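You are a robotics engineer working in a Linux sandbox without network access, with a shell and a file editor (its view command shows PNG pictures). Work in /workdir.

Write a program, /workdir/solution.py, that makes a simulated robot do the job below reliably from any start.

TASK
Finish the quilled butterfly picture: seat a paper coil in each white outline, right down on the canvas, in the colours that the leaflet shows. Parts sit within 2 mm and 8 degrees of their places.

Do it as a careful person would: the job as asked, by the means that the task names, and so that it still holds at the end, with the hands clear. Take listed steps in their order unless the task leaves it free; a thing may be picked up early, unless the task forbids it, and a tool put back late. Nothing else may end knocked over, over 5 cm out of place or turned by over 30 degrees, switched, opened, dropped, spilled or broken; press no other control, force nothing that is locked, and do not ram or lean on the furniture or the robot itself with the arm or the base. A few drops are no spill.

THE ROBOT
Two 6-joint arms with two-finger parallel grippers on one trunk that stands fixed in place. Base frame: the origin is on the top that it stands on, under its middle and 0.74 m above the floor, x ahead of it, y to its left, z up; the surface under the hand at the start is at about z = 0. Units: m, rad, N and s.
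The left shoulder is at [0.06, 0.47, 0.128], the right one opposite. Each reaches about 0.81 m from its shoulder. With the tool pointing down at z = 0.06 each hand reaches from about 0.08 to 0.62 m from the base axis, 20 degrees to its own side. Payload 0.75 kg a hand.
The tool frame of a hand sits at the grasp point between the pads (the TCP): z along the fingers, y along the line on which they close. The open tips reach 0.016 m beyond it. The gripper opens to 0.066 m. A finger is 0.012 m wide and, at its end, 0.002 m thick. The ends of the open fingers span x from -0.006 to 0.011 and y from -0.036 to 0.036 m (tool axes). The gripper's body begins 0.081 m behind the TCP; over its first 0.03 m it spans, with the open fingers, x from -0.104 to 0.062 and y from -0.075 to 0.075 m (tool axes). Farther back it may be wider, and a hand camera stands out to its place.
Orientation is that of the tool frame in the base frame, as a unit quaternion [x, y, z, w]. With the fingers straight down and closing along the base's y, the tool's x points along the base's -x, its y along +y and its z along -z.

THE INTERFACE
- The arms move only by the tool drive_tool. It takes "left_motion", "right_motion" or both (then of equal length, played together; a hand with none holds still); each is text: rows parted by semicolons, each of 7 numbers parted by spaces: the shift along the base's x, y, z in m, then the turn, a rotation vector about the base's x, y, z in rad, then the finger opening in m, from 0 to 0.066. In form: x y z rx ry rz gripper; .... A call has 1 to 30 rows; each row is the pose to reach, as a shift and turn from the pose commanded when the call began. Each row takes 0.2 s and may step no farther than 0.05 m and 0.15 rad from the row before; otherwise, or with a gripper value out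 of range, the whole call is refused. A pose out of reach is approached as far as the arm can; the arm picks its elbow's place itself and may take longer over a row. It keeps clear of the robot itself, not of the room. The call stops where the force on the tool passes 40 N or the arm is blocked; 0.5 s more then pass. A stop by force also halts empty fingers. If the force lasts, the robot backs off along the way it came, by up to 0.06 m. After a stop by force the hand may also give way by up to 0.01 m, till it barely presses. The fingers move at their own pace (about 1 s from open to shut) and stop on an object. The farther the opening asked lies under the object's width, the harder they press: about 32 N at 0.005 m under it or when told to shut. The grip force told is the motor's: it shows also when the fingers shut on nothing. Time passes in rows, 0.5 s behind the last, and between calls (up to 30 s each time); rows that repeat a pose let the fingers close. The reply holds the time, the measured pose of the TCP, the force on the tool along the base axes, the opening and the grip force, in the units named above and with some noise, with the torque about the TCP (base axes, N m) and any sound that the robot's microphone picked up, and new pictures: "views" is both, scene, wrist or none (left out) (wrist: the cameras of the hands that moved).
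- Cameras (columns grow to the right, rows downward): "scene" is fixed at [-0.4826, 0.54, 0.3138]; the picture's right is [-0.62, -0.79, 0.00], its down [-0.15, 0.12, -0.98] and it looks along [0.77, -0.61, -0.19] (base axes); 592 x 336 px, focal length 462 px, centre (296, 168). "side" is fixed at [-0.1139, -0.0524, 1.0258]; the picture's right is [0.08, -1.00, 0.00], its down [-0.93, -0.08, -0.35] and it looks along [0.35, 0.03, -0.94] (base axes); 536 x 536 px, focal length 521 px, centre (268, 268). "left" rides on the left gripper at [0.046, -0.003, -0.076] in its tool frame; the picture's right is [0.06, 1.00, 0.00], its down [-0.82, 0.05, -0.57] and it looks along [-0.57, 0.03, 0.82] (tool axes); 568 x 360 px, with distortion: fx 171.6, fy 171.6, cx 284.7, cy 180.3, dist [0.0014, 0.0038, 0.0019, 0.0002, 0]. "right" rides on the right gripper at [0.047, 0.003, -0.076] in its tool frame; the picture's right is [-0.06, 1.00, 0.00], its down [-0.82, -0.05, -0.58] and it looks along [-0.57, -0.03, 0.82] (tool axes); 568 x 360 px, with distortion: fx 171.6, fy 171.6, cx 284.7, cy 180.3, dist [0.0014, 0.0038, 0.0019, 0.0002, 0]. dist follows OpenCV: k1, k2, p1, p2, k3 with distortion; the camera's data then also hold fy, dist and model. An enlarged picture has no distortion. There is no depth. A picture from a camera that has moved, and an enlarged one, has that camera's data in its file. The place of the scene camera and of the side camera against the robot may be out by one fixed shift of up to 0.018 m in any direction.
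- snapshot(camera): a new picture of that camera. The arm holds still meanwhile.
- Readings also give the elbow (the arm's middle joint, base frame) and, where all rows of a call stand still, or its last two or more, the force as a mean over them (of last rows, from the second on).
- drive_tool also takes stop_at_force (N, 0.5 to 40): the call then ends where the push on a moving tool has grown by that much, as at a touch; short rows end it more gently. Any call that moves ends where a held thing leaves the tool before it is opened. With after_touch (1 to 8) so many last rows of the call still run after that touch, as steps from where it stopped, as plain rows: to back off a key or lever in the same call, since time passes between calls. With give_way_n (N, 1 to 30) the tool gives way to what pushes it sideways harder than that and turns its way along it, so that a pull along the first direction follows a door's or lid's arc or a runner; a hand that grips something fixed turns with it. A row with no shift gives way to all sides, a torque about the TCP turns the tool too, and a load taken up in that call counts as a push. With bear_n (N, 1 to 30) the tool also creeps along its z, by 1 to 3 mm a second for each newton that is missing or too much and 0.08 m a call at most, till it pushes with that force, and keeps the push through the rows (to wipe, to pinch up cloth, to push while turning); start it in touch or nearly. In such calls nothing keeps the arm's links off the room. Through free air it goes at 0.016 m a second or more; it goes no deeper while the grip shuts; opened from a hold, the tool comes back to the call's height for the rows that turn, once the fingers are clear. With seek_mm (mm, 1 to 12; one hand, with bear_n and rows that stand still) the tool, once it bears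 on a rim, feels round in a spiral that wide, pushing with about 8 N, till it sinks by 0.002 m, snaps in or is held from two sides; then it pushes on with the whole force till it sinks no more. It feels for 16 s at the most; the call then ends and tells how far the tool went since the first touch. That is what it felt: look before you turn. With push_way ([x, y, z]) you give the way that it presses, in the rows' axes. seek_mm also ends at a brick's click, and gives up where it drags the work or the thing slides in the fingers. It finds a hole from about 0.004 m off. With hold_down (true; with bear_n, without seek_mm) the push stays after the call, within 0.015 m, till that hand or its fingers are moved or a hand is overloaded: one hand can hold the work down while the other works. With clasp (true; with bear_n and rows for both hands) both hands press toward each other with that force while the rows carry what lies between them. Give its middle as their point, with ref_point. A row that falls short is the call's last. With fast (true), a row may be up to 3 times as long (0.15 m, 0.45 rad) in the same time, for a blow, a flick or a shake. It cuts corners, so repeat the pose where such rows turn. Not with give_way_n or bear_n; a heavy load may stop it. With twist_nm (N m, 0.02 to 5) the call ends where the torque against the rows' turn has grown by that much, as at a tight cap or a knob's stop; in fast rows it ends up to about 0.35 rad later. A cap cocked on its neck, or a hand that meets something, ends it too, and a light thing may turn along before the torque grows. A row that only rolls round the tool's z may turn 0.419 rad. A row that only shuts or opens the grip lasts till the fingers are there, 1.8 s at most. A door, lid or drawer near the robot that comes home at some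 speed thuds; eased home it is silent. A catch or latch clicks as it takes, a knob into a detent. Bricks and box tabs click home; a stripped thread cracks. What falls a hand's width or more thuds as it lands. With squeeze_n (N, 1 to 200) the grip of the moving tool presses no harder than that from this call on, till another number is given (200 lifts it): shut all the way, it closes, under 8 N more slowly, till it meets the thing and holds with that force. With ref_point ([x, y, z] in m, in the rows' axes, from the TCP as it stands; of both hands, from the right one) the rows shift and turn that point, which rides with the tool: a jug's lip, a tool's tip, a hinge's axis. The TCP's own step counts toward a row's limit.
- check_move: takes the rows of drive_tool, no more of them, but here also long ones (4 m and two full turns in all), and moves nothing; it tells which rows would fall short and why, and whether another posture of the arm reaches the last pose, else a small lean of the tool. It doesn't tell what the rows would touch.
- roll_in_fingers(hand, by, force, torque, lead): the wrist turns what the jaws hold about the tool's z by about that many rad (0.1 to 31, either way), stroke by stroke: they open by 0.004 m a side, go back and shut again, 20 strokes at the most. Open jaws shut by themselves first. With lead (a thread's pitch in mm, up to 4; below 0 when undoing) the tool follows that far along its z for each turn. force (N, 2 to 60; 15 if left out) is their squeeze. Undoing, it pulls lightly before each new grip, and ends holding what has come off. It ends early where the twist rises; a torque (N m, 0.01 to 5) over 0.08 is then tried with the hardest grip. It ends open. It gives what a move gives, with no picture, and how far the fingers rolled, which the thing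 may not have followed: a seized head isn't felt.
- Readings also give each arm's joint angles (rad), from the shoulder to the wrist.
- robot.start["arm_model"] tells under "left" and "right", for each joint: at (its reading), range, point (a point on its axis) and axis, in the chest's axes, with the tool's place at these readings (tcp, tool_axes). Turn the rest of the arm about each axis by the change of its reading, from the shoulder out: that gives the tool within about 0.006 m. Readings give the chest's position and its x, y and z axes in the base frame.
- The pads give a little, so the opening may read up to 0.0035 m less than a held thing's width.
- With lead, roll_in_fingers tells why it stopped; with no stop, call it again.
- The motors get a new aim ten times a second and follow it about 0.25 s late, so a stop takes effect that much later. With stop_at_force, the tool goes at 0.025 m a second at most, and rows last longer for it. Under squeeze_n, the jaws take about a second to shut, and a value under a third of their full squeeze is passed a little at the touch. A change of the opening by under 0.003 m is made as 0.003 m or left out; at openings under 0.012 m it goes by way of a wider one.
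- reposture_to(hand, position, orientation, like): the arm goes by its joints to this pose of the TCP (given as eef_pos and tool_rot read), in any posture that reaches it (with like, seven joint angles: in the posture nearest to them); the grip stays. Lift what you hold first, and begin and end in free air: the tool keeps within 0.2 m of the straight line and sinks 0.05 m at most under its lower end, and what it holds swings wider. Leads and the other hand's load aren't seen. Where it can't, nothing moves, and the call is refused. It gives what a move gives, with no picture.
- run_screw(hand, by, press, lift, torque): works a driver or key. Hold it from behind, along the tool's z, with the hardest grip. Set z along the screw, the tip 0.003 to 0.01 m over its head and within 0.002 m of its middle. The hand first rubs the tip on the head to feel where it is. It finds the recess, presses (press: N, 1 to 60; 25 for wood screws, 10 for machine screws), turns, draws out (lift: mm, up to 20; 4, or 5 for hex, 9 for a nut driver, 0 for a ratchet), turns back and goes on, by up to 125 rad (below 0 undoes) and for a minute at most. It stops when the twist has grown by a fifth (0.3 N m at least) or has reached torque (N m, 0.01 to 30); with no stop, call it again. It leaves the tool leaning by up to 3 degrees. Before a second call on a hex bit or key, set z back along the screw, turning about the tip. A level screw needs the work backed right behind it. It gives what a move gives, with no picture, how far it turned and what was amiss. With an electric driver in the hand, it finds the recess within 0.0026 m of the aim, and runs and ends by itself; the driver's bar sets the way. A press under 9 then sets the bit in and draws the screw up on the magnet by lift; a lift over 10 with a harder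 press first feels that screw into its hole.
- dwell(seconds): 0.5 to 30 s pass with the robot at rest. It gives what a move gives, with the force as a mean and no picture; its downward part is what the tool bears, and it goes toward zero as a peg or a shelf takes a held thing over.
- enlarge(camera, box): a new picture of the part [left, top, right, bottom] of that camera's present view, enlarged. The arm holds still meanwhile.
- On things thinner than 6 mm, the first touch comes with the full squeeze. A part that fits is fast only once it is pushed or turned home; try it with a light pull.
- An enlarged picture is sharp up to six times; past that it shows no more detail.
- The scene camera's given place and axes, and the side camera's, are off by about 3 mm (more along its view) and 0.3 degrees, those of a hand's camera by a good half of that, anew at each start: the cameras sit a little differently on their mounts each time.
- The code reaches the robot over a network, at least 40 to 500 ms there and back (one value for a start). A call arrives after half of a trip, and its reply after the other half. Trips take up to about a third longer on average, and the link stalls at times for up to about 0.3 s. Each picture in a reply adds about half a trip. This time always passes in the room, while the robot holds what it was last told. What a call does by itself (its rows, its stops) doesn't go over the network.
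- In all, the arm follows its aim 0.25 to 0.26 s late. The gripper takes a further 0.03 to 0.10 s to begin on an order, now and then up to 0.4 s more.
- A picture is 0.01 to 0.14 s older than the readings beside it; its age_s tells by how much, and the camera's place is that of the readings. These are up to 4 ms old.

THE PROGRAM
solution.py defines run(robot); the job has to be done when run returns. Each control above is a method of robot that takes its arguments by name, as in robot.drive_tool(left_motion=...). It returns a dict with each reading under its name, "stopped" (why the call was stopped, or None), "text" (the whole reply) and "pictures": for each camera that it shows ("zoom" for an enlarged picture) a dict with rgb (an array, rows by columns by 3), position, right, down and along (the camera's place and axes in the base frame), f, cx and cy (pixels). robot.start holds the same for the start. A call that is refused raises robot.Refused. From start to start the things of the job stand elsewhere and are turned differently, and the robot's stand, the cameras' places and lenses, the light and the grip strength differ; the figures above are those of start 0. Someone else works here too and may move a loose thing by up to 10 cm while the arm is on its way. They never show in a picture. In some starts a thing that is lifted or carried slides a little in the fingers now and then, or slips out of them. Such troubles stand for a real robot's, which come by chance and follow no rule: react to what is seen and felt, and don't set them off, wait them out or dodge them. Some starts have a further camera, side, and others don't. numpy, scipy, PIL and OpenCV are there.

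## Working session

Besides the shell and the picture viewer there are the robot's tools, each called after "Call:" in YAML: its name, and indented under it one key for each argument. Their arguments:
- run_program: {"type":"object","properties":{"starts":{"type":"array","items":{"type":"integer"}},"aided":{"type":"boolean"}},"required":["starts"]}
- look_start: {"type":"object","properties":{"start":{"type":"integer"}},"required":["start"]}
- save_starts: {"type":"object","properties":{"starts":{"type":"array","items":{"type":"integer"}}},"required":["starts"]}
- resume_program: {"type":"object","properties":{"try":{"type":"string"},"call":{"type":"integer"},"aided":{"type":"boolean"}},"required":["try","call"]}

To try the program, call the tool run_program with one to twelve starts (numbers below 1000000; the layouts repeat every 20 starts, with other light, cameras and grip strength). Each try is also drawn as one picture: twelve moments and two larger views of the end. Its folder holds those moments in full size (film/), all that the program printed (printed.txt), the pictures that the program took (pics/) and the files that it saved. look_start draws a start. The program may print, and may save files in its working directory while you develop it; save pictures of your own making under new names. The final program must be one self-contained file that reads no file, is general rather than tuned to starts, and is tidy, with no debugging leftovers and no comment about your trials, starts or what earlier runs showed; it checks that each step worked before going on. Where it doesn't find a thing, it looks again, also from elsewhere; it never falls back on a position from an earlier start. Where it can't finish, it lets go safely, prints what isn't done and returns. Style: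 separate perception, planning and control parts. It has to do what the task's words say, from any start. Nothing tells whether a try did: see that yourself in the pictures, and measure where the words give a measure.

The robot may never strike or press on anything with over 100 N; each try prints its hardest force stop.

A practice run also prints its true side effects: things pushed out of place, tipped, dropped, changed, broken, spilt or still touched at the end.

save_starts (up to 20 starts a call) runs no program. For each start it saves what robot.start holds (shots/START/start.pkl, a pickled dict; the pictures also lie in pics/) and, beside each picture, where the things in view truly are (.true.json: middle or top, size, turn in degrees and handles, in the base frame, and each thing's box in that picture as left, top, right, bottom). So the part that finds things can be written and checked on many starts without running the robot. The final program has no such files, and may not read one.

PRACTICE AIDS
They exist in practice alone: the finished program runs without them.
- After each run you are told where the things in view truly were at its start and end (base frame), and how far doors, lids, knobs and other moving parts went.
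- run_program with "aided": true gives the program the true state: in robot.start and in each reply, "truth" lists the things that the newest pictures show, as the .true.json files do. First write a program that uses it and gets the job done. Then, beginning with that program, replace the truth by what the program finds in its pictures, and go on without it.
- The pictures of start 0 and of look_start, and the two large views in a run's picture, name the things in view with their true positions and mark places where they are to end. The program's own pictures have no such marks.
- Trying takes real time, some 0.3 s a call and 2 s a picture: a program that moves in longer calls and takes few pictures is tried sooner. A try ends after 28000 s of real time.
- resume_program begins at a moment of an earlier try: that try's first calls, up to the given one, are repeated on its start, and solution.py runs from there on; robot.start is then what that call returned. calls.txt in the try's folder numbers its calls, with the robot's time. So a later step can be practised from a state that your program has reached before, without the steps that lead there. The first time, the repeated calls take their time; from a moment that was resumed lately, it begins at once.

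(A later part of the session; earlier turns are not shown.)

```bash
cd /workdir; cat solution.py | sed -n 1,520p
```

```text
"""Seats the paper coils of a quilled butterfly picture in their outlines.

The hand cameras find the canvas, whose raised outlines also serve as the target on which both arms are
calibrated. The leaflet gives the colours. Each coil is taken by its upper half, measured in the fingers,
lined up over its outline and lowered into it. One that was moved or has slipped is looked for again, and
laid flat first if it has toppled. A last look at every outline checks the work.

Lengths are in metres and angles in radians. A pose is a 4 x 4 matrix.
"""
from contextlib import suppress
from dataclasses import dataclass, field, replace

import cv2
import numpy as np
from scipy.ndimage import map_coordinates
from scipy.optimize import least_squares, linear_sum_assignment
from scipy.spatial import ConvexHull
from scipy.spatial.transform import Rotation

MM = 0.001
HANDS = ('left', 'right')


# ======================================================================================================
# Geometry
# ======================================================================================================

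def rigid(shift=(0.0, 0.0, 0.0), turn=(0.0, 0.0, 0.0)):
    pose = np.eye(4)
    pose[:3, :3] = cv2.Rodrigues(np.array(turn, float))[0]
    pose[:3, 3] = shift
    return pose


def planar(x, y, yaw, z=0.0):
    return rigid((x, y, z), (0.0, 0.0, yaw))


def raised(pose, height):
    return rigid((0.0, 0.0, height)) @ pose


def nudged(pose, step, pivot):
    """The pose turned by step[3:] about the pivot and shifted by step[:3]."""
    return rigid(pivot + step[:3], step[3:]) @ rigid(-pivot) @ pose


def inverse(pose):
    return np.linalg.inv(pose)


def carry(pose, points):
    return np.asarray(points) @ np.swapaxes(pose[..., :3, :3], -1, -2) + (
        pose[..., None, :3, 3] if pose.ndim > 2 else pose[:3, 3])


def turn_of(pose):
    turns = pose[..., :3, :3]
    return Rotation.from_matrix(turns.reshape(-1, 3, 3)).as_rotvec().reshape(turns.shape[:-1])


def offset(pose, goal):
    """The shift and the turn, in the base axes, that lead from pose to goal."""
    turn = goal[..., :3, :3] @ np.swapaxes(pose[..., :3, :3], -1, -2)
    return np.concatenate([goal[..., :3, 3] - pose[..., :3, 3], turn_of(turn)], -1)


def yaw_of(pose):
    return np.arctan2(pose[1, 0], pose[0, 0])


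def levelled(pose, z):
    return planar(*pose[:2, 3], yaw_of(pose), z)


def tilt_of(pose):
    return np.arccos(np.clip(pose[2, 2], -1.0, 1.0))


def wrap(angle):
    return (angle + np.pi) % (2 * np.pi) - np.pi


def norm(vectors):
    return np.linalg.norm(vectors, axis=-1)


def unit(vectors):
    return vectors / np.maximum(norm(vectors), 1e-12)[..., None]


def heading(angle):
    return np.stack([np.cos(angle), np.sin(angle)], -1)


def at_height(points, z):
    return np.concatenate([points, np.broadcast_to(z, points.shape[:-1])[..., None]], -1)


def box_corners(xs, ys, zs):
    return np.array([(x, y, z) for x in xs for y in ys for z in zs], float)


@dataclass
class Prism:
    """An upright body: points of its contour, their outward normals, and the heights of foot and top."""
    points: np.ndarray
    normals: np.ndarray
    foot: float
    top: float

    def corners(self):
        return np.vstack([at_height(self.points, self.foot), at_height(self.points, self.top)])

    def facing(self, eye):
        return ((eye[:2] - self.points) * self.normals).sum(1) > 0

    def silhouette(self, eye):
        """The edge that bounds the body as seen from above, its foot in front and its top behind, with normals."""
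        return at_height(self.points, np.where(self.facing(eye), self.foot, self.top)), at_height(self.normals, 0.0)


class Wall(Prism):
    """A thin wall. Its sides may be as dark as the ground, so only the far edge of its top is trusted."""

    def silhouette(self, eye):
        behind = ~self.facing(eye)
        return at_height(self.points[behind], self.top), at_height(self.normals[behind], 0.0)


def round_contour(radius):
    normals = heading(np.linspace(0, 2 * np.pi, 48, endpoint=False))
    return radius * normals, normals


def drop_contour(radius, length, tip):
    """A teardrop whose round end lies about the origin and whose tip points along x."""
    flank = np.arccos((radius - tip) / length)
    back = heading(np.linspace(flank, 2 * np.pi - flank, 24))
    front = heading(np.linspace(-flank, flank, 5))
    arc, point = radius * back, tip * front + (length, 0.0)
    points = [arc, np.linspace(arc[-1], point[0], 14)[1:-1], point, np.linspace(point[-1], arc[0], 14)[1:-1]]
    return np.vstack(points), np.vstack([back, np.tile(back[-1], (12, 1)), front, np.tile(back[0], (12, 1))])


def lens_contour(half_width, half_length, tip):
    """A leaf shape about the origin with its tips along x."""
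    bulge = half_width - tip
    radius = (half_length ** 2 + bulge ** 2) / (2 * bulge)
    span = np.arcsin(half_length / radius)
    side = heading(np.pi / 2 + np.linspace(-span, span, 26)[1:-1])
    end = heading(np.linspace(np.pi / 2 + span, 3 * np.pi / 2 - span, 5))
    points = np.vstack([(radius + tip) * side - (0.0, radius - bulge), tip * end - (half_length, 0.0)])
    normals = np.vstack([side, end])
    return np.vstack([points, -points]), np.vstack([normals, -normals])


# ======================================================================================================
# The kit: shapes of the coils and the pattern of the outlines
# ======================================================================================================

COIL_HEIGHT = 15 * MM
# How much higher the middle of a coil is when it stands on its side.
STANDING_RISE = 2 * MM
CANVAS_SIZE = np.array([0.24, 0.20])
CANVAS_CORNERS = CANVAS_SIZE / 2 * [(-1, -1), (1, -1), (1, 1), (-1, 1)]
CANVAS_TOP = 16.8 * MM
WALL_TOP = 22 * MM
WALL_HEIGHT = WALL_TOP - CANVAS_TOP
WALL_THICKNESS = 1.06 * MM
FRAME_WIDTH = 17 * MM
FRAME_TOP = 12 * MM


@dataclass(eq=False)
class Kind:
    """A shape of coil. Its origin is the middle of its foot where it is widest.

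    Its equivalents are turns that leave the shape as it is; symmetry counts them, with 0 for any turn."""
    name: str
    contour: object
    coil_sizes: tuple
    wall_sizes: tuple
    symmetry: int
    spiral_phase: float

    def __post_init__(self):
        self.body = Prism(*self.contour(*np.multiply(self.coil_sizes, MM)), 0.0, COIL_HEIGHT)
        self.wall = self.contour(*np.multiply(self.wall_sizes, MM))
        self.width = 2 * self.coil_sizes[0] * MM
        self.centre = (self.body.points[:, 0].min() + self.body.points[:, 0].max()) / 2
        self.face = np.array([self.centre, 0.0, COIL_HEIGHT])
        count = self.symmetry or 8
        self.equivalents = np.array([planar(0, 0, 2 * np.pi * k / count) for k in range(count)])


ROUND = Kind('round', round_contour, (10.92,), (12.21,), 0, 0.0)
PETAL = Kind('petal', drop_contour, (12.95, 31.05, 1.6), (14.31, 31.24, 2.93), 1, 0.0)
WING = Kind('wing', drop_contour, (10.42, 19.75, 1.65), (11.77, 19.98, 2.94), 1, 0.02)
LEAF = Kind('leaf', lens_contour, (10.31, 24.6, 1.25), (11.69, 24.78, 2.52), 2, 0.108)
KINDS = (ROUND, PETAL, WING, LEAF)

# Kind, place (mm to the right of and above the middle of the canvas) and direction (degrees) of each outline.
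FLOWER = np.array([-42.4, 22.4])
PATTERN = [(kind, planar(*np.multiply(place, MM), np.radians(angle), CANVAS_TOP)) for kind, place, angle in (
    [(ROUND, FLOWER, 0)]
    + [(PETAL, FLOWER + 52.2 * heading(np.radians(a)), a + 180) for a in range(30, 360, 60)]
    + [(WING, (53.67, 57.63), -50), (WING, (99.12, 36.43), 180)]
    + [(LEAF, (47.2, -52.23), 34.8), (LEAF, (-25.33, -75.28), -10.2)])]


def wall_faces():
    """Both faces of all outline walls, in the frame of the canvas."""
    points = np.vstack([carry(pose, at_height(kind.wall[0], 0.0))[:, :2] for kind, pose in PATTERN])
    normals = np.vstack([kind.wall[1] @ pose[:2, :2].T for kind, pose in PATTERN])
    normals = np.vstack([normals, -normals])
    return Wall(np.vstack([points, points]) + normals * WALL_THICKNESS / 2, normals, CANVAS_TOP, WALL_TOP)


WALLS = wall_faces()
# The stem and the butterfly's body: raised lines that hold no coil.
TRIMMINGS = MM * np.vstack([np.linspace((-8, -30), (12, -90), 12), np.linspace((66, 20), (86, 72), 10)])

# The leaflet leans on its stand. Its origin is the middle of its foot, with x to its right and y away.
LEAFLET_CORNERS = np.array([(x, y, z) for x in (-0.21, 0.21)
                            for y, z in ((0, 0), (0.193, 0), (0.135, 0.265), (0.193, 0.265))])
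PRINT_POSE = rigid((-0.064, 0.075, 0.12), (1.058, 0.0, 0.0))
PRINT_SCALE = 1.09

# The back of the table, in the frame of the canvas: a row of other people's things, and the room's wall.
BACK_ROW = box_corners((-1.0, 1.0), (0.35, 1.0), (0.0, 0.09))
BACK_WALL = box_corners((-1.0, 1.0), (0.46, 1.0), (0.0, 1.0))
WORK_RADIUS = 0.6


# ======================================================================================================
# The robot's build
# ======================================================================================================

FULL_OPENING = 0.066
TIP_LENGTH = 0.016


def finger_corners(side, opening):
    """Corners of the hull of one finger, in the tool frame."""
    tip = box_corners((-0.005, 0.008), (0.0005, 0.003), (TIP_LENGTH,))
    root = box_corners((-0.024, 0.029), (0.0005, 0.036), (-0.058,))
    return (np.vstack([tip, root]) + (0.0, opening / 2, 0.0)) * (1, side, 1)


class Chain:
    """Kinematics of one arm. Joint angles and poses may come in batches."""

    def __init__(self, start, hand):
        model = start['arm_model'][hand]
        chest = np.array(start['chest position'])
        self.used = np.flatnonzero(norm(np.array(model['axis'])) > 0.5)
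        self.count = len(model['axis'])
        self.zero = np.array(model['at'])[self.used]
        self.limits = np.array(model['range'])[self.used]
        self.axes = unit(np.array(model['axis'])[self.used])
        self.points = np.array(model['point'])[self.used] + chest
        self.shoulder = self.points[1]
        self.home = rigid(model['tcp'] + chest, turn_of(np.array(model['tool_axes']).T))
        self.screws = np.zeros((len(self.used), 4, 4))
        for screw, axis, point in zip(self.screws, self.axes, self.points):
            screw[:3, :3] = np.cross(np.eye(3), axis)
            screw[:3, 3] = np.cross(point, axis)

    def frames(self, q):
        """The tool's pose, a point on each joint's axis and the directions of those axes."""
        angles = (np.asarray(q) - self.zero)[..., None, None]
        moves = np.eye(4) + np.sin(angles) * self.screws + (1 - np.cos(angles)) * (self.screws @ self.screws)
        link, points, axes = np.eye(4), [], []
        for j in range(len(self.zero)):
            link = link @ moves[..., j, :, :]
            points.append(link[..., :3, :3] @ self.points[j] + link[..., :3, 3])
            axes.append(link[..., :3, :3] @ self.axes[j])
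        return link @ self.home, np.stack(points, -2), np.stack(axes, -2)

    def tool(self, q):
        return self.frames(q)[0]

    def jacobian(self, q):
        tool, points, axes = self.frames(q)
        columns = np.concatenate([np.cross(axes, tool[..., None, :3, 3] - points), axes], -1)
        return np.swapaxes(columns, -1, -2)

    def guess(self, pose):
        """A posture with the elbow up and the hand turned about as in the pose."""
        def bearing(tool):
            wrist = tool[..., :3, 3] - 0.2 * tool[..., :3, 2] - self.shoulder
            return np.arctan2(wrist[..., 1], wrist[..., 0])

        def yaw(tool):
            return np.arctan2(-tool[..., 0, 1], tool[..., 1, 1])

        swing = wrap(bearing(pose) - bearing(self.home))
        q = np.tile(self.zero, pose.shape[:-2] + (1,))
        q[..., 0] += swing * np.sign(self.axes[0, 2])
        q[..., 5] += (yaw(pose) - yaw(self.home) - swing) * np.sign(self.axes[5, 2])
        return q

    def solve(self, pose, near=None):
        """Joint angles for the pose, and whether they reach it."""
        q = self.guess(pose) if near is None else np.array(np.broadcast_to(near, pose.shape[:-2] + (6,)))
        for _ in range(25):
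            error = offset(self.tool(q), pose)
            if np.abs(error).max() < 1e-6:
                break
            jacobian = self.jacobian(q)
            transposed = np.swapaxes(jacobian, -1, -2)
            step = np.linalg.solve(transposed @ jacobian + 1e-5 * np.eye(6), transposed @ error[..., None])[..., 0]
            q = q + step / np.maximum(1.0, 2.5 * np.abs(step).max(-1, keepdims=True))
        if near is None:
            q = wrap(q)
        return q, np.abs(error).max(-1) < 1e-4

    def gravity(self, q):
        """The torque with which the arm's weight turns each joint, roughly."""
        tool, points, axes = self.frames(q)
        shoulder, elbow, wrist = points[..., 1, :], points[..., 2, :], points[..., 4, :]
        masses = ((1, 0.8, (shoulder + elbow) / 2), (1, 0.3, elbow), (2, 0.6, (elbow + wrist) / 2),
                  (5, 0.9, 0.55 * wrist + 0.45 * tool[..., :3, 3]))
        torque = 0.0
        for last, mass, centre in masses:
            moment = np.cross(centre[..., None, :] - points, (0.0, 0.0, -9.8 * mass))
            torque = torque + (moment * axes).sum(-1) * (np.arange(6) <= last)
        return torque


def hand_pose(point, yaw, lean=0.0):
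    """The tool at a point, fingers down and then leant about the line on which they close.

    The hand camera looks toward the yaw, and a positive lean swings the fingertips that way too."""
    return planar(*point[:2], yaw, point[2]) @ rigid(turn=(0.0, np.pi - lean, 0.0))


# ======================================================================================================
# Perception: pictures and the fit of known shapes to their edges
# ======================================================================================================

def camera_pose(picture):
    axes = np.array([picture['right'], picture['down'], picture['along']]).T
    return rigid(picture['position'], turn_of(axes))


class View:
    """An enlarged picture of a hand camera, with the calibrated poses of that camera and of its tool."""

    def __init__(self, picture, gains, hand, q, camera, tool, opening):
        self.rgb = (picture['rgb'] * gains).astype(np.float32)
        self.focal = float(picture['f'])
        self.centre = np.array([picture['cx'], picture['cy']], float) - 0.5
        self.picture, self.hand, self.q, self.camera, self.tool, self.opening = picture, hand, q, camera, tool, opening
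        self.eye = camera[:3, 3]
        self.fingers = self.shadow([carry(tool, finger_corners(side, opening)) for side in (-1, 1)], 1.5 * MM)

    def project(self, points):
        local = (points - self.eye) @ self.camera[:3, :3]
        return self.centre + self.focal * local[..., :2] / np.maximum(local[..., 2:], 1e-3)

    def cast(self, pixels, z):
        """Where the rays through the pixels meet the level plane at that height."""
        rays = at_height((pixels - self.centre) / self.focal, 1.0) @ self.camera[:3, :3].T
        return self.eye + rays * (z - self.eye[2]) / np.minimum(rays[..., 2:], -1e-3)

    def pixel_size(self, point):
        """The length that one pixel covers at that point."""
        return max((point - self.eye) @ self.camera[:3, 2], 0.01) / self.focal

    def shadow(self, bodies, margin=0.0):
        """Mask of what the convex bodies, given by their corners, cover of the picture."""
        mask = np.zeros(self.rgb.shape[:2], np.uint8)
        for corners in bodies:
            if ((corners - self.eye) @ self.camera[:3, 2]).max() > 0:
                hull = cv2.convexHull(np.round(np.clip(self.project(corners), -2e4, 2e4)).astype(np.int32))
                cv2.fillConvexPoly(mask, hull, 1)
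                if margin:
                    width = int(2 * margin / self.pixel_size(corners[0])) + 1
                    cv2.polylines(mask, [hull], True, 1, min(width, 60))
        return mask > 0

    def sample(self, image, points, outside=0):
        """Values of an image of this view at a grid of points."""
        pixels = np.clip(self.project(points), -1e4, 1e4).astype(np.float32)
        return cv2.remap(image, pixels[..., 0], pixels[..., 1], cv2.INTER_LINEAR, borderValue=outside)

    def shows(self, points):
        """Which of the points lie in the picture and not behind a finger."""
        return self.sample((~self.fingers).astype(np.float32), np.reshape(points, (1, -1, 3)))[0] > 0.99


@dataclass
class Fit:
    pose: np.ndarray
    pivot: np.ndarray
    information: np.ndarray
    visible: int
    matched: int

    @property
    def share(self):
        return self.matched / max(self.visible, 1)


def trace_edges(view, channel, points, normals, up, reach):
    """The sharpest nearby fall of the channel across the contour: its pixel, its direction and its strength."""
    pixels = view.project(points)
    along = view.project(points + 1e-4 * np.cross(normals, up)) - pixels
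    across = unit(along[:, ::-1] * (1, -1))
    across *= np.sign(((view.project(points + 1e-4 * normals) - pixels) * across).sum(1))[:, None]
    steps = np.arange(-reach - 1.0, reach + 1.01, 0.5)
    probes = pixels[:, None] + across[:, None] * steps[:, None]
    profile = map_coordinates(channel, [probes[..., 1], probes[..., 0]], order=1, cval=np.nan)
    fall = np.nan_to_num(profile[:, :-2] - profile[:, 2:])
    steps = steps[1:-1]
    best = (fall * np.exp(-0.5 * (steps / reach) ** 2))[:, 1:-1].argmax(1) + 1
    before, peak, after = (fall[np.arange(len(best)), best + k] for k in (-1, 0, 1))
    between = np.clip(0.5 * (before - after) / np.minimum(before - 2 * peak + after, -1e-6), -1, 1)
    visible = np.isfinite(profile[:, np.abs(np.arange(profile.shape[1]) - 2 * reach - 2) <= 4]).all(1)
    return pixels + across * (steps[best] + 0.5 * between)[:, None], across, np.where(visible, peak, np.nan)


def fit_edges(view, channel, prism, pose, pivot, spread, search, strength, tolerance):
    """Moves a prism from its expected pose onto the falling edges of the channel (NaN where hidden).

    spread says how far it may be shifted and turned about the pivot, search how far off its edges may be
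    at first, strength what counts as an edge and tolerance how near an edge has to end up to match."""
    prior = np.diag(np.asarray(spread, float) ** -2)
    pixel = view.pixel_size(pivot)
    last = max(3, int(round(2 * tolerance / pixel)))
    reaches = np.round(np.geomspace(np.clip(search / pixel, last, 40), last, 6)).astype(int)
    step, fitted = np.zeros(6), pose
    for reach in reaches:
        edge, normals = prism.silhouette(carry(inverse(fitted), view.eye))
        normals = normals @ fitted[:3, :3].T
        pixels, across, fall = trace_edges(view, channel, carry(fitted, edge), normals, fitted[:3, 2], reach)
        visible = np.isfinite(fall)
        found = np.nan_to_num(fall) > strength
        edge, pixels, across = edge[found], pixels[found], across[found]
        for _ in range(4):
            points = carry(fitted, edge)
            local = (points - view.eye) @ view.camera[:3, :3]
            error = ((view.project(points) - pixels) * across).sum(1)
            slope = np.c_[across, -(across * local[:, :2]).sum(1) / local[:, 2]] * view.focal / local[:, 2:]
            slope = slope @ view.camera[:3, :3].T
            jacobian = np.c_[slope, np.cross(points - pivot - step[:3], slope)]
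            weight = 1 / (1 + (error / (0.25 * reach)) ** 2) / (reach / 3) ** 2
            information = jacobian.T @ (weight[:, None] * jacobian)
            step = step - np.linalg.solve(information + prior, jacobian.T @ (weight * error) + prior @ step)
            fitted = nudged(pose, step, pivot)
    matched = np.abs(error) < max(1.0, tolerance / pixel)
    return Fit(fitted, pivot, information, int(visible.sum()), int(matched.sum()))


def masked(channel, hidden, blur=0.6):
    return np.where(hidden, np.nan, cv2.GaussianBlur(channel, (0, 0), blur))


def table_grid(low, high, cell, z):
    """Points of a level map whose rows run along y and whose columns run along x."""
    xs, ys = np.meshgrid(np.arange(low[0], high[0], cell), np.arange(low[1], high[1], cell))
    return at_height(np.stack([xs, ys], -1), z)


# ======================================================================================================
# Perception: the canvas, and the calibration of the arms on it
# ======================================================================================================

CANVAS_BLUE = np.array([0.293, 0.318, 0.389])


def wall_ridges(view):
    """Thin pale lines on a blue or grey ground."""
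    smooth = cv2.GaussianBlur(view.rgb, (0, 0), 0.6)
    size = int(np.clip(8 * MM * view.focal / max(view.eye[2], 0.05), 2, 20)) | 1
    ground = cv2.morphologyEx(smooth, cv2.MORPH_OPEN, np.ones((size + 2, size + 2), np.uint8))
    ridges = smooth.min(2) - ground.min(2)
    return np.clip(ridges - 10, 0, 50) * ((ground[..., 2] > 0.9 * ground[..., 0]) & ~view.fingers)


def match_canvas(view, centre, radius, yaws, heights, cell):
    """The level pose near the centre at which the pattern covers most of the pale lines."""
    ridges, half = wall_ridges(view), int(0.135 / cell)
    size = radius + half * cell
    templates = []
    for yaw in yaws:
        template = np.zeros((2 * half + 1,) * 2, np.float32)
        cells = np.round(WALLS.points @ planar(0, 0, yaw)[:2, :2].T / cell).astype(int) + half
        template[cells[:, 1], cells[:, 0]] = 1
        templates.append(cv2.GaussianBlur(template, (0, 0), 1.0))
    best = (-1.0, None)
    for z in heights:
        grid = table_grid(centre - size, centre + size, cell, WALL_TOP - 2 * MM + z)
        lines = cv2.GaussianBlur(view.sample(ridges, grid), (0, 0), 1.0)
        for yaw, template in zip(yaws, templates):
            scores = cv2.matchTemplate(lines, template, cv2.TM_CCORR) / np.sqrt((lines ** 2).sum() + 1)
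            _, score, _, (column, row) = cv2.minMaxLoc(scores)
            if score > best[0]:
                best = (score, planar(*grid[row + half, column + half, :2], yaw, z))
    return best[1]


def fit_canvas(view, pose, spread, search, bodies=(), least=40):
    """The pose of the canvas from at least so many edge points of its walls, or None. The bodies hide some."""
    channel = masked(view.rgb.min(2), view.fingers | view.shadow(bodies, 0.8 * MM))
    walls = carry(pose, at_height(WALLS.points, WALL_TOP))
    shown = view.shows(walls)
    if shown.sum() < least:
        return None
    pivot = walls[shown].mean(0)
    fit = fit_edges(view, channel, WALLS, pose, pivot, spread, search, 10.0, 0.3 * MM)
    return fit if fit.matched >= least and fit.share > 0.55 else None


def white_balance(view, canvas):
    """Gains for red, green and blue that give the canvas its known colour."""
    points = carry(canvas, table_grid(-0.45 * CANVAS_SIZE, 0.45 * CANVAS_SIZE, 5 * MM, CANVAS_TOP))
    gains = CANVAS_BLUE / np.median(view.sample(view.rgb, points).reshape(-1, 3)[view.shows(points)], 0)
```

```bash
cd /workdir; cat solution.py | sed -n 520,1080p
```

```text
    gains = CANVAS_BLUE / np.median(view.sample(view.rgb, points).reshape(-1, 3)[view.shows(points)], 0)
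    return gains / gains.mean()


def spreads(shift, height, tilt, yaw):
    return np.array([shift, shift, height, tilt, tilt, yaw])


class Calibration:
    """Offsets of the joints and of the hand cameras, and the canvas pose, fitted to sightings of the canvas."""
    ARM_SPREAD = np.r_[0.02, 0.02, 0.02, 0.05, 0.04, 0.05, [2.5 * MM] * 3, [0.003] * 3]
    CANVAS_SPREAD = np.array([0.2, 0.2, 0.5, 1.5 * MM])
    MODEL_ERROR = spreads(0.7 * MM, 0.4 * MM, 0.003, 0.003)

    def __init__(self, chains, mounts):
        self.chains, self.mounts = chains, mounts
        self.spread = np.r_[self.ARM_SPREAD, self.ARM_SPREAD, self.CANVAS_SPREAD]
        self.expected = np.zeros(len(self.spread))
        self.values = self.expected.copy()
        self.sightings = {hand: [] for hand in HANDS}
        self.gains = {hand: np.ones(3) for hand in HANDS}

    def arm_values(self, hand, values=None):
        return (self.values if values is None else values)[12 * HANDS.index(hand):][:12]

    def offsets(self, hand):
        return self.arm_values(hand)[:6]

    def mount(self, hand, values=None):
        mine = self.arm_values(hand, values)
        return rigid(mine[6:9], mine[9:]) @ self.mounts[hand]

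    @property
    def canvas(self):
        return planar(*self.values[24:])

    def view(self, hand, picture, q, opening):
        tool = self.chains[hand].tool(q + self.offsets(hand))
        return View(picture, self.gains[hand], hand, q, tool @ self.mount(hand), tool, opening)

    def renew(self, view):
        """An earlier view under the present calibration."""
        return self.view(view.hand, view.picture, view.q, view.opening)

    def add(self, view, fit):
        if not any(self.sightings.values()):
            self.expected[24:27] = self.values[24:27] = *fit.pose[:2, 3], yaw_of(fit.pose)
        if not self.sightings[view.hand]:
            self.gains[view.hand] = white_balance(view, fit.pose)
        covariance = np.linalg.inv(fit.information + 1e-3 * np.eye(6)) + np.diag(self.MODEL_ERROR ** 2)
        whitening = np.linalg.inv(np.linalg.cholesky(covariance))
        seen = rigid(fit.pivot)
        self.sightings[view.hand].append((view.q, inverse(view.camera) @ seen, inverse(fit.pose) @ seen, whitening))
        self.values = least_squares(self._residuals, self.values, x_scale=self.spread, loss='soft_l1',
                                    f_scale=2.0, max_nfev=12, ftol=1e-4).x

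    def _residuals(self, values):
        parts = [(values - self.expected) / self.spread]
        for hand, sightings in self.sightings.items():
            if sightings:
                q, in_camera, on_canvas, whitening = map(np.array, zip(*sightings))
                cameras = self.chains[hand].tool(q + self.arm_values(hand, values)[:6]) @ self.mount(hand, values)
                errors = offset(cameras @ in_camera, planar(*values[24:]) @ on_canvas)
                parts.append((whitening @ errors[..., None]).ravel())
        return np.concatenate(parts)


def sight_canvas(view, expected, bodies=()):
    """Fits the canvas near its expected pose, or anywhere in front of the robot if there is none."""
    loose = spreads(0.02, 0.02, 0.06, 0.06)
    if expected is None:
        expected = match_canvas(view, np.array([0.28, 0.0]), 0.22, np.radians(np.arange(0, 360, 4)),
                                (-0.015, 0.0, 0.015), 2.5 * MM)
    else:
        fit = fit_canvas(view, expected, loose, 2.5 * MM, bodies)
        if fit and fit.share > 0.7:
            return fit
    pose = match_canvas(view, expected[:2, 3], 0.045, yaw_of(expected) + np.radians(np.arange(-6, 7, 2)),
                        np.arange(-0.024, 0.025, 0.006), 1.5 * MM)
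    return fit_canvas(view, pose, loose, 5 * MM, bodies)


# ======================================================================================================
# Perception: coils by their colours and shapes
# ======================================================================================================

# Shares of red, green and blue in each colour of paper, plain, in glare and in shade, and in what lies round it.
PAPERS = {'yellow': ((0.495, 0.386, 0.119), (0.42, 0.42, 0.16), (0.53, 0.39, 0.08)),
          'orange': ((0.56, 0.30, 0.14), (0.53, 0.32, 0.15), (0.65, 0.25, 0.10)),
          'pink': ((0.465, 0.225, 0.31), (0.42, 0.25, 0.33), (0.52, 0.19, 0.29)),
          'purple': ((0.33, 0.205, 0.465), (0.345, 0.22, 0.435), (0.32, 0.17, 0.51)),
          'green': ((0.30, 0.49, 0.21), (0.32, 0.47, 0.21), (0.27, 0.56, 0.17))}
GROUNDS = {'canvas': (CANVAS_BLUE,), 'wood': ((0.43, 0.342, 0.228),), 'grey': ((0.335, 0.335, 0.33),),
           'red': ((0.62, 0.17, 0.21),)}


@dataclass(eq=False)
class Coil:
    """Of a toppled coil, the pose tells only where its middle is and which way it is longest."""
    kind: Kind
    colour: str
    pose: np.ndarray
    doubt: float = 0.0
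    failures: int = 0
    toppled: bool = False

    @property
    def middle(self):
        return carry(self.pose, (self.kind.centre, 0.0, COIL_HEIGHT / 2))

    def corners(self):
        return carry(self.pose, self.kind.body.corners())

    def distance(self, points):
        local, body = carry(inverse(self.pose), points), self.kind.body
        beside = (local[..., :2] @ body.normals.T - (body.points * body.normals).sum(1)).max(-1)
        return np.maximum(beside, local[..., 2] - COIL_HEIGHT)


def pose_about(kind, middle, yaw=0.0):
    """The level pose of a coil of this kind that has its middle there."""
    return planar(*middle[:2], yaw, middle[2] - COIL_HEIGHT / 2) @ rigid((-kind.centre, 0.0, 0.0))


def chroma(rgb):
    smooth = cv2.GaussianBlur(rgb, (0, 0), 0.8) + 3
    return smooth / smooth.sum(-1, keepdims=True)


def colour_distance(shares, shades):
    return np.min([norm(shares - np.float32(shade)) for shade in shades], 0)


def filled(image, pixel):
    """The image with the dark gaps between the turns of a coil closed. pixel is the length that a pixel covers."""
    size = int(np.clip(2.2 * MM / pixel, 2, 24)) | 1
    return cv2.morphologyEx(image, cv2.MORPH_CLOSE, cv2.getStructuringElement(cv2.MORPH_ELLIPSE, (size, size)))


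def typical_pixel(view):
    return view.pixel_size(view.cast(np.flip(view.rgb.shape[:2]) * (0.5, 0.3), COIL_HEIGHT))


def likeness_to(view, colour):
    """A map from 1 where a pixel clearly has that colour of paper to -1 where it clearly hasn't."""
    shares, pixel = chroma(view.rgb), typical_pixel(view)
    others = [shade for name, shades in {**PAPERS, **GROUNDS}.items() if name != colour for shade in shades]
    likeness = np.clip((colour_distance(shares, others) - colour_distance(shares, PAPERS[colour])) / 0.06, -1, 1)
    if colour == 'orange' and pixel > 0.5 * MM:
        # From afar, knots in the wood look like orange paper, but they are much darker than their surroundings.
        red = filled(np.clip(view.rgb[..., 0], 1, 255).astype(np.uint8), pixel)
        around = cv2.medianBlur(red, int(max(0.04 / pixel, 9)) | 1)
        likeness = np.minimum(likeness, np.maximum(6 * (red / around - 0.62), -1).astype(np.float32))
    return likeness


def orange_glare(view):
    """Where the smooth side of an orange coil glares. It then has nearly the hue of bright wood, but less blue."""
    shares = chroma(view.rgb)
    return (view.picture['rgb'][..., 0] > 200) & (shares[..., 1] > 1.57 * shares[..., 2]) & (shares[..., 1] < 0.37)


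def paper_contrast(view, colour):
    """A channel that is linear in the picture's values, so that blur does not shift its edges, and in which only
    this colour of paper stands out from white and from the canvas."""
    white = np.full(3, 1 / 3)
    clutter = 10 * np.outer(white, white) + np.outer(CANVAS_BLUE, CANVAS_BLUE) + 3e-4 * np.eye(3)
    weights = unit(np.linalg.solve(clutter, PAPERS[colour][0] - white))
    return cv2.GaussianBlur(view.rgb @ weights.astype(np.float32), (0, 0), 0.8)


def fit_coil(view, coil, spread, search, bodies=(), exact=False):
    """The pose of a coil from the border of its colour, starting from its expected pose; None if it isn't there.

    An exact fit needs the canvas behind the coil."""
    shares = chroma(view.rgb)
    hidden = view.fingers | view.shadow(bodies)
    inside = shares[view.shadow([coil.corners()]) & ~hidden]
    paper = inside[colour_distance(inside, PAPERS[coil.colour]) < 0.08]
    if len(paper) < 20 + 0.2 * len(inside):
        return None
    if exact:
        channel, strength = paper_contrast(view, coil.colour), 1.5
    else:
        channel, strength = -colour_distance(shares, [*PAPERS[coil.colour], np.median(paper, 0)]), 0.012
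    channel = np.where(hidden, np.nan, filled(channel, view.pixel_size(coil.middle)))
    spread = spread if coil.kind.symmetry else np.r_[spread[:5], 0.001]
    fit = fit_edges(view, channel, coil.kind.body, coil.pose, coil.middle, spread, search, strength, 0.5 * MM)
    return fit if fit.matched > 12 and fit.share > 0.6 else None


def match_shape(view, likeness, hidden, kind, point):
    """The upright pose near the point at which a coil of this kind covers its colour best, and how well (up to 1)."""
    cell, half = 0.8 * MM, 52
    grid = table_grid(point[:2] - 70.5 * cell, point[:2] + 70 * cell, cell, point[2])
    seen = view.sample((~hidden).astype(np.float32), grid)
    paper = cv2.morphologyEx(view.sample(likeness, grid, -1), cv2.MORPH_CLOSE, np.ones((3, 3), np.uint8)) * seen
    blurred = cv2.GaussianBlur(paper, (0, 0), 1.5)
    best = (-np.inf,)
    for yaw in np.arange(0, 2 * np.pi / kind.symmetry, 0.08) if kind.symmetry else [0.0]:
        pose = pose_about(kind, point, yaw)
        corners = (view.cast(view.project(carry(pose, kind.body.corners())), point[2]) - point)[:, :2] / cell + half
        shape = np.zeros((2 * half + 1,) * 2, np.uint8)
        cv2.fillConvexPoly(shape, cv2.convexHull(np.round(16 * corners).astype(np.int32)), 1, shift=4)
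        _, score, _, place = cv2.minMaxLoc(cv2.matchTemplate(blurred, shape.astype(np.float32), cv2.TM_CCORR))
        if score > best[0]:
            best = (score, pose, shape, place)
    _, pose, shape, (column, row) = best
    paper, seen = (image[row:row + len(shape), column:column + len(shape)] for image in (paper, seen))
    beside = cv2.distanceTransform(1 - shape, cv2.DIST_L2, 3) * cell
    quality = paper[shape > 0].mean() - paper[(beside > 2 * MM) & (beside < 6 * MM)].clip(0).mean()
    return rigid(grid[row + half, column + half] - point) @ pose, quality * (seen[beside < 2 * MM].mean() > 0.93)


def shows_paper(view, coil):
    """Whether there is paper of the coil's colour where the coil is thought to be."""
    inside = chroma(view.rgb)[view.shadow([coil.corners()])]
    return (colour_distance(inside, PAPERS[coil.colour]) < 0.06).mean() > 0.3


@dataclass
class Patch:
    """Pixels of one colour of paper, and where their middle is if they show a coil that lies flat."""
    view: View
    mask: np.ndarray
    point: np.ndarray

    def is_solid(self):
        """Whether it is too thick to be a line, or the rim of something else."""
        depth = cv2.distanceTransform(self.mask.astype(np.uint8), cv2.DIST_L2, 3).max()
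        return depth * self.view.pixel_size(self.point) > 3.5 * MM


def find_patches(view, paper, ground):
    """The patches in a mask that are large enough and well seen. ground gives the height of what lies under a point."""
    mask = filled(paper.astype(np.uint8), typical_pixel(view))
    count, labels, stats, centroids = cv2.connectedComponentsWithStats(mask)
    for label, area, centroid in zip(range(1, count), stats[1:, cv2.CC_STAT_AREA], centroids[1:]):
        point = view.cast(centroid, ground(view.cast(centroid, CANVAS_TOP + COIL_HEIGHT / 2)) + COIL_HEIGHT / 2)
        pixel = view.pixel_size(point)
        if area * pixel ** 2 > 120 * MM ** 2 and pixel < 1.8 * MM and view.eye[2] > 0.55 * norm(view.eye - point):
            yield Patch(view, labels == label, point)


def find_coils(view, wanted, ground, bodies=()):
    """The coils of the wanted kinds and colours that the view shows whole. The bodies hide what is behind them."""
    hidden, found = view.fingers | view.shadow(bodies, 3 * MM), []
    for colour in sorted({colour for _, colour in wanted}):
        likeness = likeness_to(view, colour)
        for patch in find_patches(view, (likeness > 0.3) & ~hidden, ground):
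            matches = [(*match_shape(view, likeness, hidden, kind, patch.point), kind)
                       for kind, its_colour in wanted if its_colour == colour]
            pose, quality, kind = max(matches, key=lambda match: match[1])
            if quality > 0.25:
                fit = fit_coil(view, Coil(kind, colour, pose), spreads(2 * MM, 0.5 * MM, 0.003, 0.1), 2.5 * MM, bodies)
                pose = levelled(fit.pose, pose[2, 3]) if fit else pose
                found.append(Coil(kind, colour, pose, view.pixel_size(patch.point) / quality ** 2))
    return found


def triangulate(kind, above, aside):
    """The pose of a coil, however it lies, from its patches seen from above and aside; None if they disagree."""
    eyes = np.array([above.view.eye, aside.view.eye])
    rays = unit(np.array([above.point, aside.point]) - eyes)
    lengths = np.linalg.lstsq(rays.T * (1, -1), eyes[1] - eyes[0], rcond=None)[0]
    ends = eyes + lengths[:, None] * rays
    if norm(np.cross(*rays)) < 0.25 or norm(ends[0] - ends[1]) > 5 * MM:
        return None
    middle, yaws = ends.mean(0), np.radians(np.arange(0, 180, 3))
    spots = above.view.cast(np.argwhere(above.mask)[:, ::-1], middle[2])[:, :2]
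    widths = np.ptp(spots @ heading(yaws + np.pi / 2).T, axis=0)
    return pose_about(kind, middle, yaws[widths.argmin()])


# ======================================================================================================
# Perception: coils from close by, by the spirals on their faces
# ======================================================================================================

# Seen from straight above, a face tells little of its tilt, so a fit first assumes that the tilt has hardly changed.
SLIGHT_TILT = 0.01
LEAST_SCORE, SURE_SCORE = 0.6, 0.84


class Spiral:
    """The turns of paper on the face of a coil, as a pattern of pale lines on a grid in the coil's frame.

    Each turn is the contour, scaled down; sense is -1 for a coil that lies the other face up."""
    CELL = 0.35 * MM
    PITCH = 0.157

    def __init__(self, kind, sense):
        body = kind.body
        self.grid = table_grid(body.points.min(0), body.points.max(0), self.CELL, COIL_HEIGHT)
        points = self.grid[..., :2] * (1, sense)
        support = (body.points * body.normals).sum(1) - 0.4 * MM
        scales = points @ body.normals.T / support
        scale, reach = scales.max(-1), support[scales.argmax(-1)]
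        bearings = np.arctan2(body.points[:, 1], body.points[:, 0])
        sides = norm(body.points - np.roll(body.points, 1, 0))
        lead = np.unwrap(2 * np.pi * np.cumsum(sides) / sides.sum() - bearings)
        bearing = np.arctan2(points[..., 1], points[..., 0])
        ahead, at_tip = (np.interp(angle, bearings, lead, period=2 * np.pi) for angle in (bearing, 0.0))
        turns = scale / self.PITCH - kind.spiral_phase - (bearing + ahead - at_tip) / (2 * np.pi)
        beside = np.where(scale < 1, np.minimum(np.abs(turns - np.round(turns)) * self.PITCH, 1 - scale), scale - 1)
        lines = np.exp(-0.5 * (beside * reach / (0.45 * MM)) ** 2)
        self.face = (1 - scale) * reach > 0.5 * MM
        self.lines = np.float32((lines - cv2.GaussianBlur(lines, (0, 0), 1.2 * MM / self.CELL)) * self.face)

    def match(self, view, image, pose, search):
        """Shifts the face in its own plane to where it fits the image best, and gives the score and the pose."""
        margin = int(search / self.CELL)
        low, high = self.grid[0, 0, :2] - margin * self.CELL, self.grid[-1, -1, :2] + (margin + 0.5) * self.CELL
        plane = view.sample(image, carry(pose, table_grid(low, high, self.CELL, COIL_HEIGHT)))
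        _, score, _, place = cv2.minMaxLoc(cv2.matchTemplate(plane, self.lines, cv2.TM_CCORR))
        return score, pose @ rigid((*np.subtract(place, margin) * self.CELL, 0.0))

    def refine(self, view, image, pose, spread):
        """The best correlation of the lines with the image near the pose, and the pose that has it."""
        points, wanted = carry(pose, self.grid[self.face]), self.lines[self.face]
        shown = view.shows(points)
        if shown.mean() < 0.4:
            return 0.0, pose
        points, wanted = points[shown], unit(wanted[shown] - wanted[shown].mean())
        pivot = points.mean(0)

        def misses(step):
            pixels = view.project(carry(nudged(np.eye(4), step * spread, pivot), points))
            values = map_coordinates(image, pixels.T[::-1], order=1, output=float)
            return np.r_[unit(values - values.mean()) - wanted, 0.02 * step]

        best = least_squares(misses, np.zeros(6), max_nfev=15, ftol=1e-4)
        return 1 - best.cost, nudged(pose, best.x * spread, pivot)


SPIRALS = {kind: (Spiral(kind, 1), Spiral(kind, -1)) for kind in KINDS}


def pale_lines(view, point):
    pixel, grey = view.pixel_size(point), np.log(view.rgb.max(2) + 10)
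    lines = cv2.GaussianBlur(grey, (0, 0), 0.25 * MM / pixel) - cv2.GaussianBlur(grey, (0, 0), 1.2 * MM / pixel)
    lines[view.fingers] = 0
    return lines


def face_colour(view, kind, pose):
    """The colour of paper that comes nearest to what the view shows on the face of a coil at that pose."""
    points = carry(pose, SPIRALS[kind][0].grid[SPIRALS[kind][0].face])
    rgb = view.sample(view.rgb, points[None])[0, view.shows(points)].mean(0) + 3
    return min(PAPERS, key=lambda colour: colour_distance(rgb / rgb.sum(), PAPERS[colour]))


def fit_spiral(view, coil, spread):
    """The pose within the spread at which the view shows the coil best, either face up, after a score of up to 1."""
    def steps(limit, step):
        return step * np.arange(-int(limit / step), int(limit / step) + 1)

    kind, image = coil.kind, pale_lines(view, coil.middle)
    coarse = np.clip(image, -image.std(), image.std())
    yaws, tilts = steps(spread[5] if kind.symmetry else 0.0, 0.06), steps(spread[3], 0.12)
    guesses = [coil.pose @ rigid(kind.face, (roll, pitch, 0.0)) @ planar(0, 0, yaw) @ rigid(-kind.face) @ same
               for yaw in yaws for roll in tilts for pitch in tilts for same in kind.equivalents]
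    best = (0.0, coil.pose)
    for spiral in SPIRALS[kind]:
        _, pose = max((spiral.match(view, coarse, guess, spread[0]) for guess in guesses), key=lambda match: match[0])
        score, pose = spiral.refine(view, image, pose, np.r_[spread[:5], spread[5] if kind.symmetry else 1.0])
        if score > best[0] and face_colour(view, kind, pose) == coil.colour:
            turn = yaw_of(inverse(coil.pose) @ pose)
            unseen = turn - wrap(turn * kind.symmetry) / kind.symmetry if kind.symmetry else turn
            best = (score, pose @ planar(0, 0, -unseen))
        if best[0] > SURE_SCORE:
            break
    return best


def follow_coil(view, coil, *choices):
    """Updates the coil's pose and tells whether it was found. A later choice of spread has to fit clearly better."""
    needed, found = LEAST_SCORE, None
    for spread in choices:
        score, pose = fit_spiral(view, coil, spread)
        if score > needed:
            needed, found = score + 0.04, pose
        if score > SURE_SCORE:
            break
    if found is not None:
        coil.pose = found
    return found is not None


def foot_height(coil, goal):
    """How far the highest point of the coil's foot is above where the goal has the foot."""
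    return carry(inverse(goal) @ coil.pose, at_height(coil.kind.body.points, 0.0))[:, 2].max()


def looks_seated(view, coil, goal):
    """Whether the coil lies level on the canvas in its outline. One that rests on the wall is higher or tips."""
    face = carry(goal, coil.kind.face)
    aside = view.cast(view.project(carry(coil.pose, coil.kind.face)), face[2]) - face
    return norm(aside) < 4.5 * MM and tilt_of(inverse(goal) @ coil.pose) < 0.07 and foot_height(coil, goal) < 3.3 * MM


# ======================================================================================================
# Perception: the leaflet
# ======================================================================================================

# Shares of red, green and blue in the inks that stand for the colours of paper, plain and overexposed.
INKS = {'yellow': ((0.49, 0.40, 0.11), (0.43, 0.40, 0.17)), 'orange': ((0.56, 0.315, 0.125), (0.49, 0.335, 0.175)),
        'pink': ((0.46, 0.225, 0.315), (0.41, 0.25, 0.34)), 'purple': ((0.333, 0.198, 0.469),),
        'green': ((0.299, 0.506, 0.195),)}


def blue_print(view, canvas):
    """The border of the largest blue area other than the canvas, or None."""
    half = CANVAS_SIZE / 2
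    slab = carry(canvas, box_corners((-half[0], half[0]), (-half[1], half[1]), (0.0, CANVAS_TOP)))
    shares = chroma(view.rgb)
    blue = (shares[..., 2] > shares[..., 0] + 0.06) & (shares[..., 1] > shares[..., 0]) & ~view.shadow([slab], 0.01)
    blue = cv2.morphologyEx((blue & ~view.fingers).astype(np.uint8), cv2.MORPH_OPEN, np.ones((3, 3), np.uint8))
    borders = cv2.findContours(blue, cv2.RETR_EXTERNAL, cv2.CHAIN_APPROX_NONE)[0]
    border = max(borders, key=cv2.contourArea, default=None)
    return cv2.convexHull(border)[:, 0] if border is not None and cv2.contourArea(border) > 600 else None


def print_corners(view, border):
    """The four corners of the print, from its lower left one on and counter-clockwise, or None."""
    corners = cv2.approxPolyDP(border, 0.025 * cv2.arcLength(border, True), True)[:, 0].astype(np.float32)
    if len(corners) != 4 or cv2.contourArea(corners) < 0.94 * cv2.contourArea(border):
        return None
    if cv2.contourArea(corners, oriented=True) > 0:
        corners = corners[::-1]
    heights = unit(at_height((corners - view.centre) / view.focal, 1.0)) @ view.camera[2, :3]
    return np.roll(corners, -np.argmin(heights + np.roll(heights, -1)), 0)


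def fit_leaflet(view, corners):
    """Where the leaflet stands on the table."""
    def misses(place):
        drawn = at_height(PRINT_SCALE * CANVAS_CORNERS, 0.0)
        return (view.project(carry(planar(*place) @ PRINT_POSE, drawn)) - corners).ravel()

    guess = view.cast(corners.mean(0), PRINT_POSE[2, 3])
    return planar(*least_squares(misses, (*guess[:2], -np.pi / 2), x_scale=(0.01, 0.01, 0.1)).x)


def read_leaflet(view, border):
    """The leaflet's pose and the colour that it shows for each outline, or None if the print is not seen whole."""
    corners = print_corners(view, border)
    cut = cv2.dilate(np.pad(view.fingers[1:-1, 1:-1], 1, constant_values=True).astype(np.uint8), None)
    if corners is None or cut[border[:, 1], border[:, 0]].any():
        return None
    homography = cv2.getPerspectiveTransform(np.float32(CANVAS_CORNERS), corners)
    shares, colours = chroma(view.rgb), []
    for kind, pose in PATTERN:
        inside = carry(pose, at_height(0.3 * kind.body.points, 0.0))[None, :, :2]
        pixels = cv2.perspectiveTransform(inside, homography).astype(np.float32)
        shade = np.median(cv2.remap(shares, pixels[..., 0], pixels[..., 1], cv2.INTER_LINEAR)[0], 0)
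        distances = {name: colour_distance(shade, shades) for name, shades in INKS.items()}
        colours.append(min(distances, key=distances.get))
        if distances[colours[-1]] > 0.07:
            return None
    return fit_leaflet(view, corners), colours


# ======================================================================================================
# What is known of the table
# ======================================================================================================

@dataclass(eq=False)
class Outline:
    kind: Kind
    pose: np.ndarray
    colour: str = None
    coil: Coil = None

    def takes(self, coil):
        return (coil.kind, coil.colour) == (self.kind, self.colour)


@dataclass
class Scene:
    calibration: Calibration
    outlines: list = field(default_factory=lambda: [Outline(kind, pose) for kind, pose in PATTERN])
    coils: list = field(default_factory=list)
    lost: list = field(default_factory=list)
    leaflet: np.ndarray = None

    def place_of(self, outline):
        return self.calibration.canvas @ outline.pose

    def wanted(self):
        return {(outline.kind, outline.colour) for outline in self.outlines}

    def seated(self):
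        return [outline.coil for outline in self.outlines if outline.coil]

    def loose(self):
        return [coil for coil in self.coils if coil not in self.seated()]

    def open_outlines(self):
        return [outline for outline in self.outlines if not outline.coil]

    def lacking(self):
        """The open outlines for which no coil is known."""
        spare, lacking = self.loose(), []
        for outline in self.open_outlines():
            coil = next((coil for coil in spare if outline.takes(coil)), None)
            spare.remove(coil) if coil else lacking.append(outline)
        return lacking

    def lose(self, coil):
        if coil in self.coils:
            self.coils.remove(coil)
        self.lost.append(coil)

    def losses(self, coil):
        """How often a coil like this one was missed at its place."""
        return sum(lost.colour == coil.colour and norm(lost.middle - coil.middle) < 0.015 for lost in self.lost)

    def is_covered(self, outline, spare):
        """Whether a loose coil other than the spared one lies in the way of the outline."""
        rim = carry(self.place_of(outline), at_height(outline.kind.body.points, 0.0))
        return any(coil.distance(rim).min() < 1 * MM for coil in self.loose() if coil is not spare)

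    def is_on_table(self, point):
        """Whether a coil can lie at that point, since things farther off may have the colours of the paper too."""
        local = carry(inverse(self.calibration.canvas), point)
        return norm(local[:2]) < WORK_RADIUS and local[1] < BACK_ROW[:, 1].min()

    def screens(self):
        return [] if self.leaflet is None else [carry(self.leaflet, LEAFLET_CORNERS)]

    def tops(self):
        """The parts of the coils that rise over the walls of the outlines."""
        parts = [(coil, np.clip(WALL_TOP + 3 * MM - coil.pose[2, 3], 0.0, COIL_HEIGHT)) for coil in self.coils]
        return [carry(coil.pose, replace(coil.kind.body, foot=foot).corners()) for coil, foot in parts]

    def update(self, view):
        """Takes in the coils that the view shows, and forgets loose ones that are no longer where they were.

        At a place where a coil was missed before, it takes a closer look than this to believe in one."""
        confirmed = []
        for seen in find_coils(view, self.wanted(), self.ground, self.screens()):
            known = next((coil for coil in self.coils if (coil.kind, coil.colour) == (seen.kind, seen.colour)
                          and norm(coil.middle - seen.middle) < 0.022), None)
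            if known is None and self.is_on_table(seen.middle) and not self.losses(seen):
                self.coils.append(seen)
            elif known in self.loose() and seen.doubt < 1.5 * known.doubt:
                known.pose, known.doubt = seen.pose, seen.doubt
            confirmed.append(known or seen)
        for coil in self.loose():
            if (coil not in confirmed and view.pixel_size(coil.middle) < 1.2 * MM and view.shows(coil.corners()).all()
                    and not shows_paper(view, coil)):
                self.coils.remove(coil)

    def unknown_patches(self, view, colour):
        """The patches of that colour which no known coil explains."""
        known = self.screens() + [coil.corners() for coil in self.coils if coil.colour == colour]
        paper = (likeness_to(view, colour) > 0.2) | (orange_glare(view) & (colour == 'orange'))
        patches = find_patches(view, paper & ~view.fingers & ~view.shadow(known, 2 * MM), self.ground)
        return [patch for patch in patches if self.is_on_table(patch.point) and patch.is_solid()]

    def strays(self, view):
```

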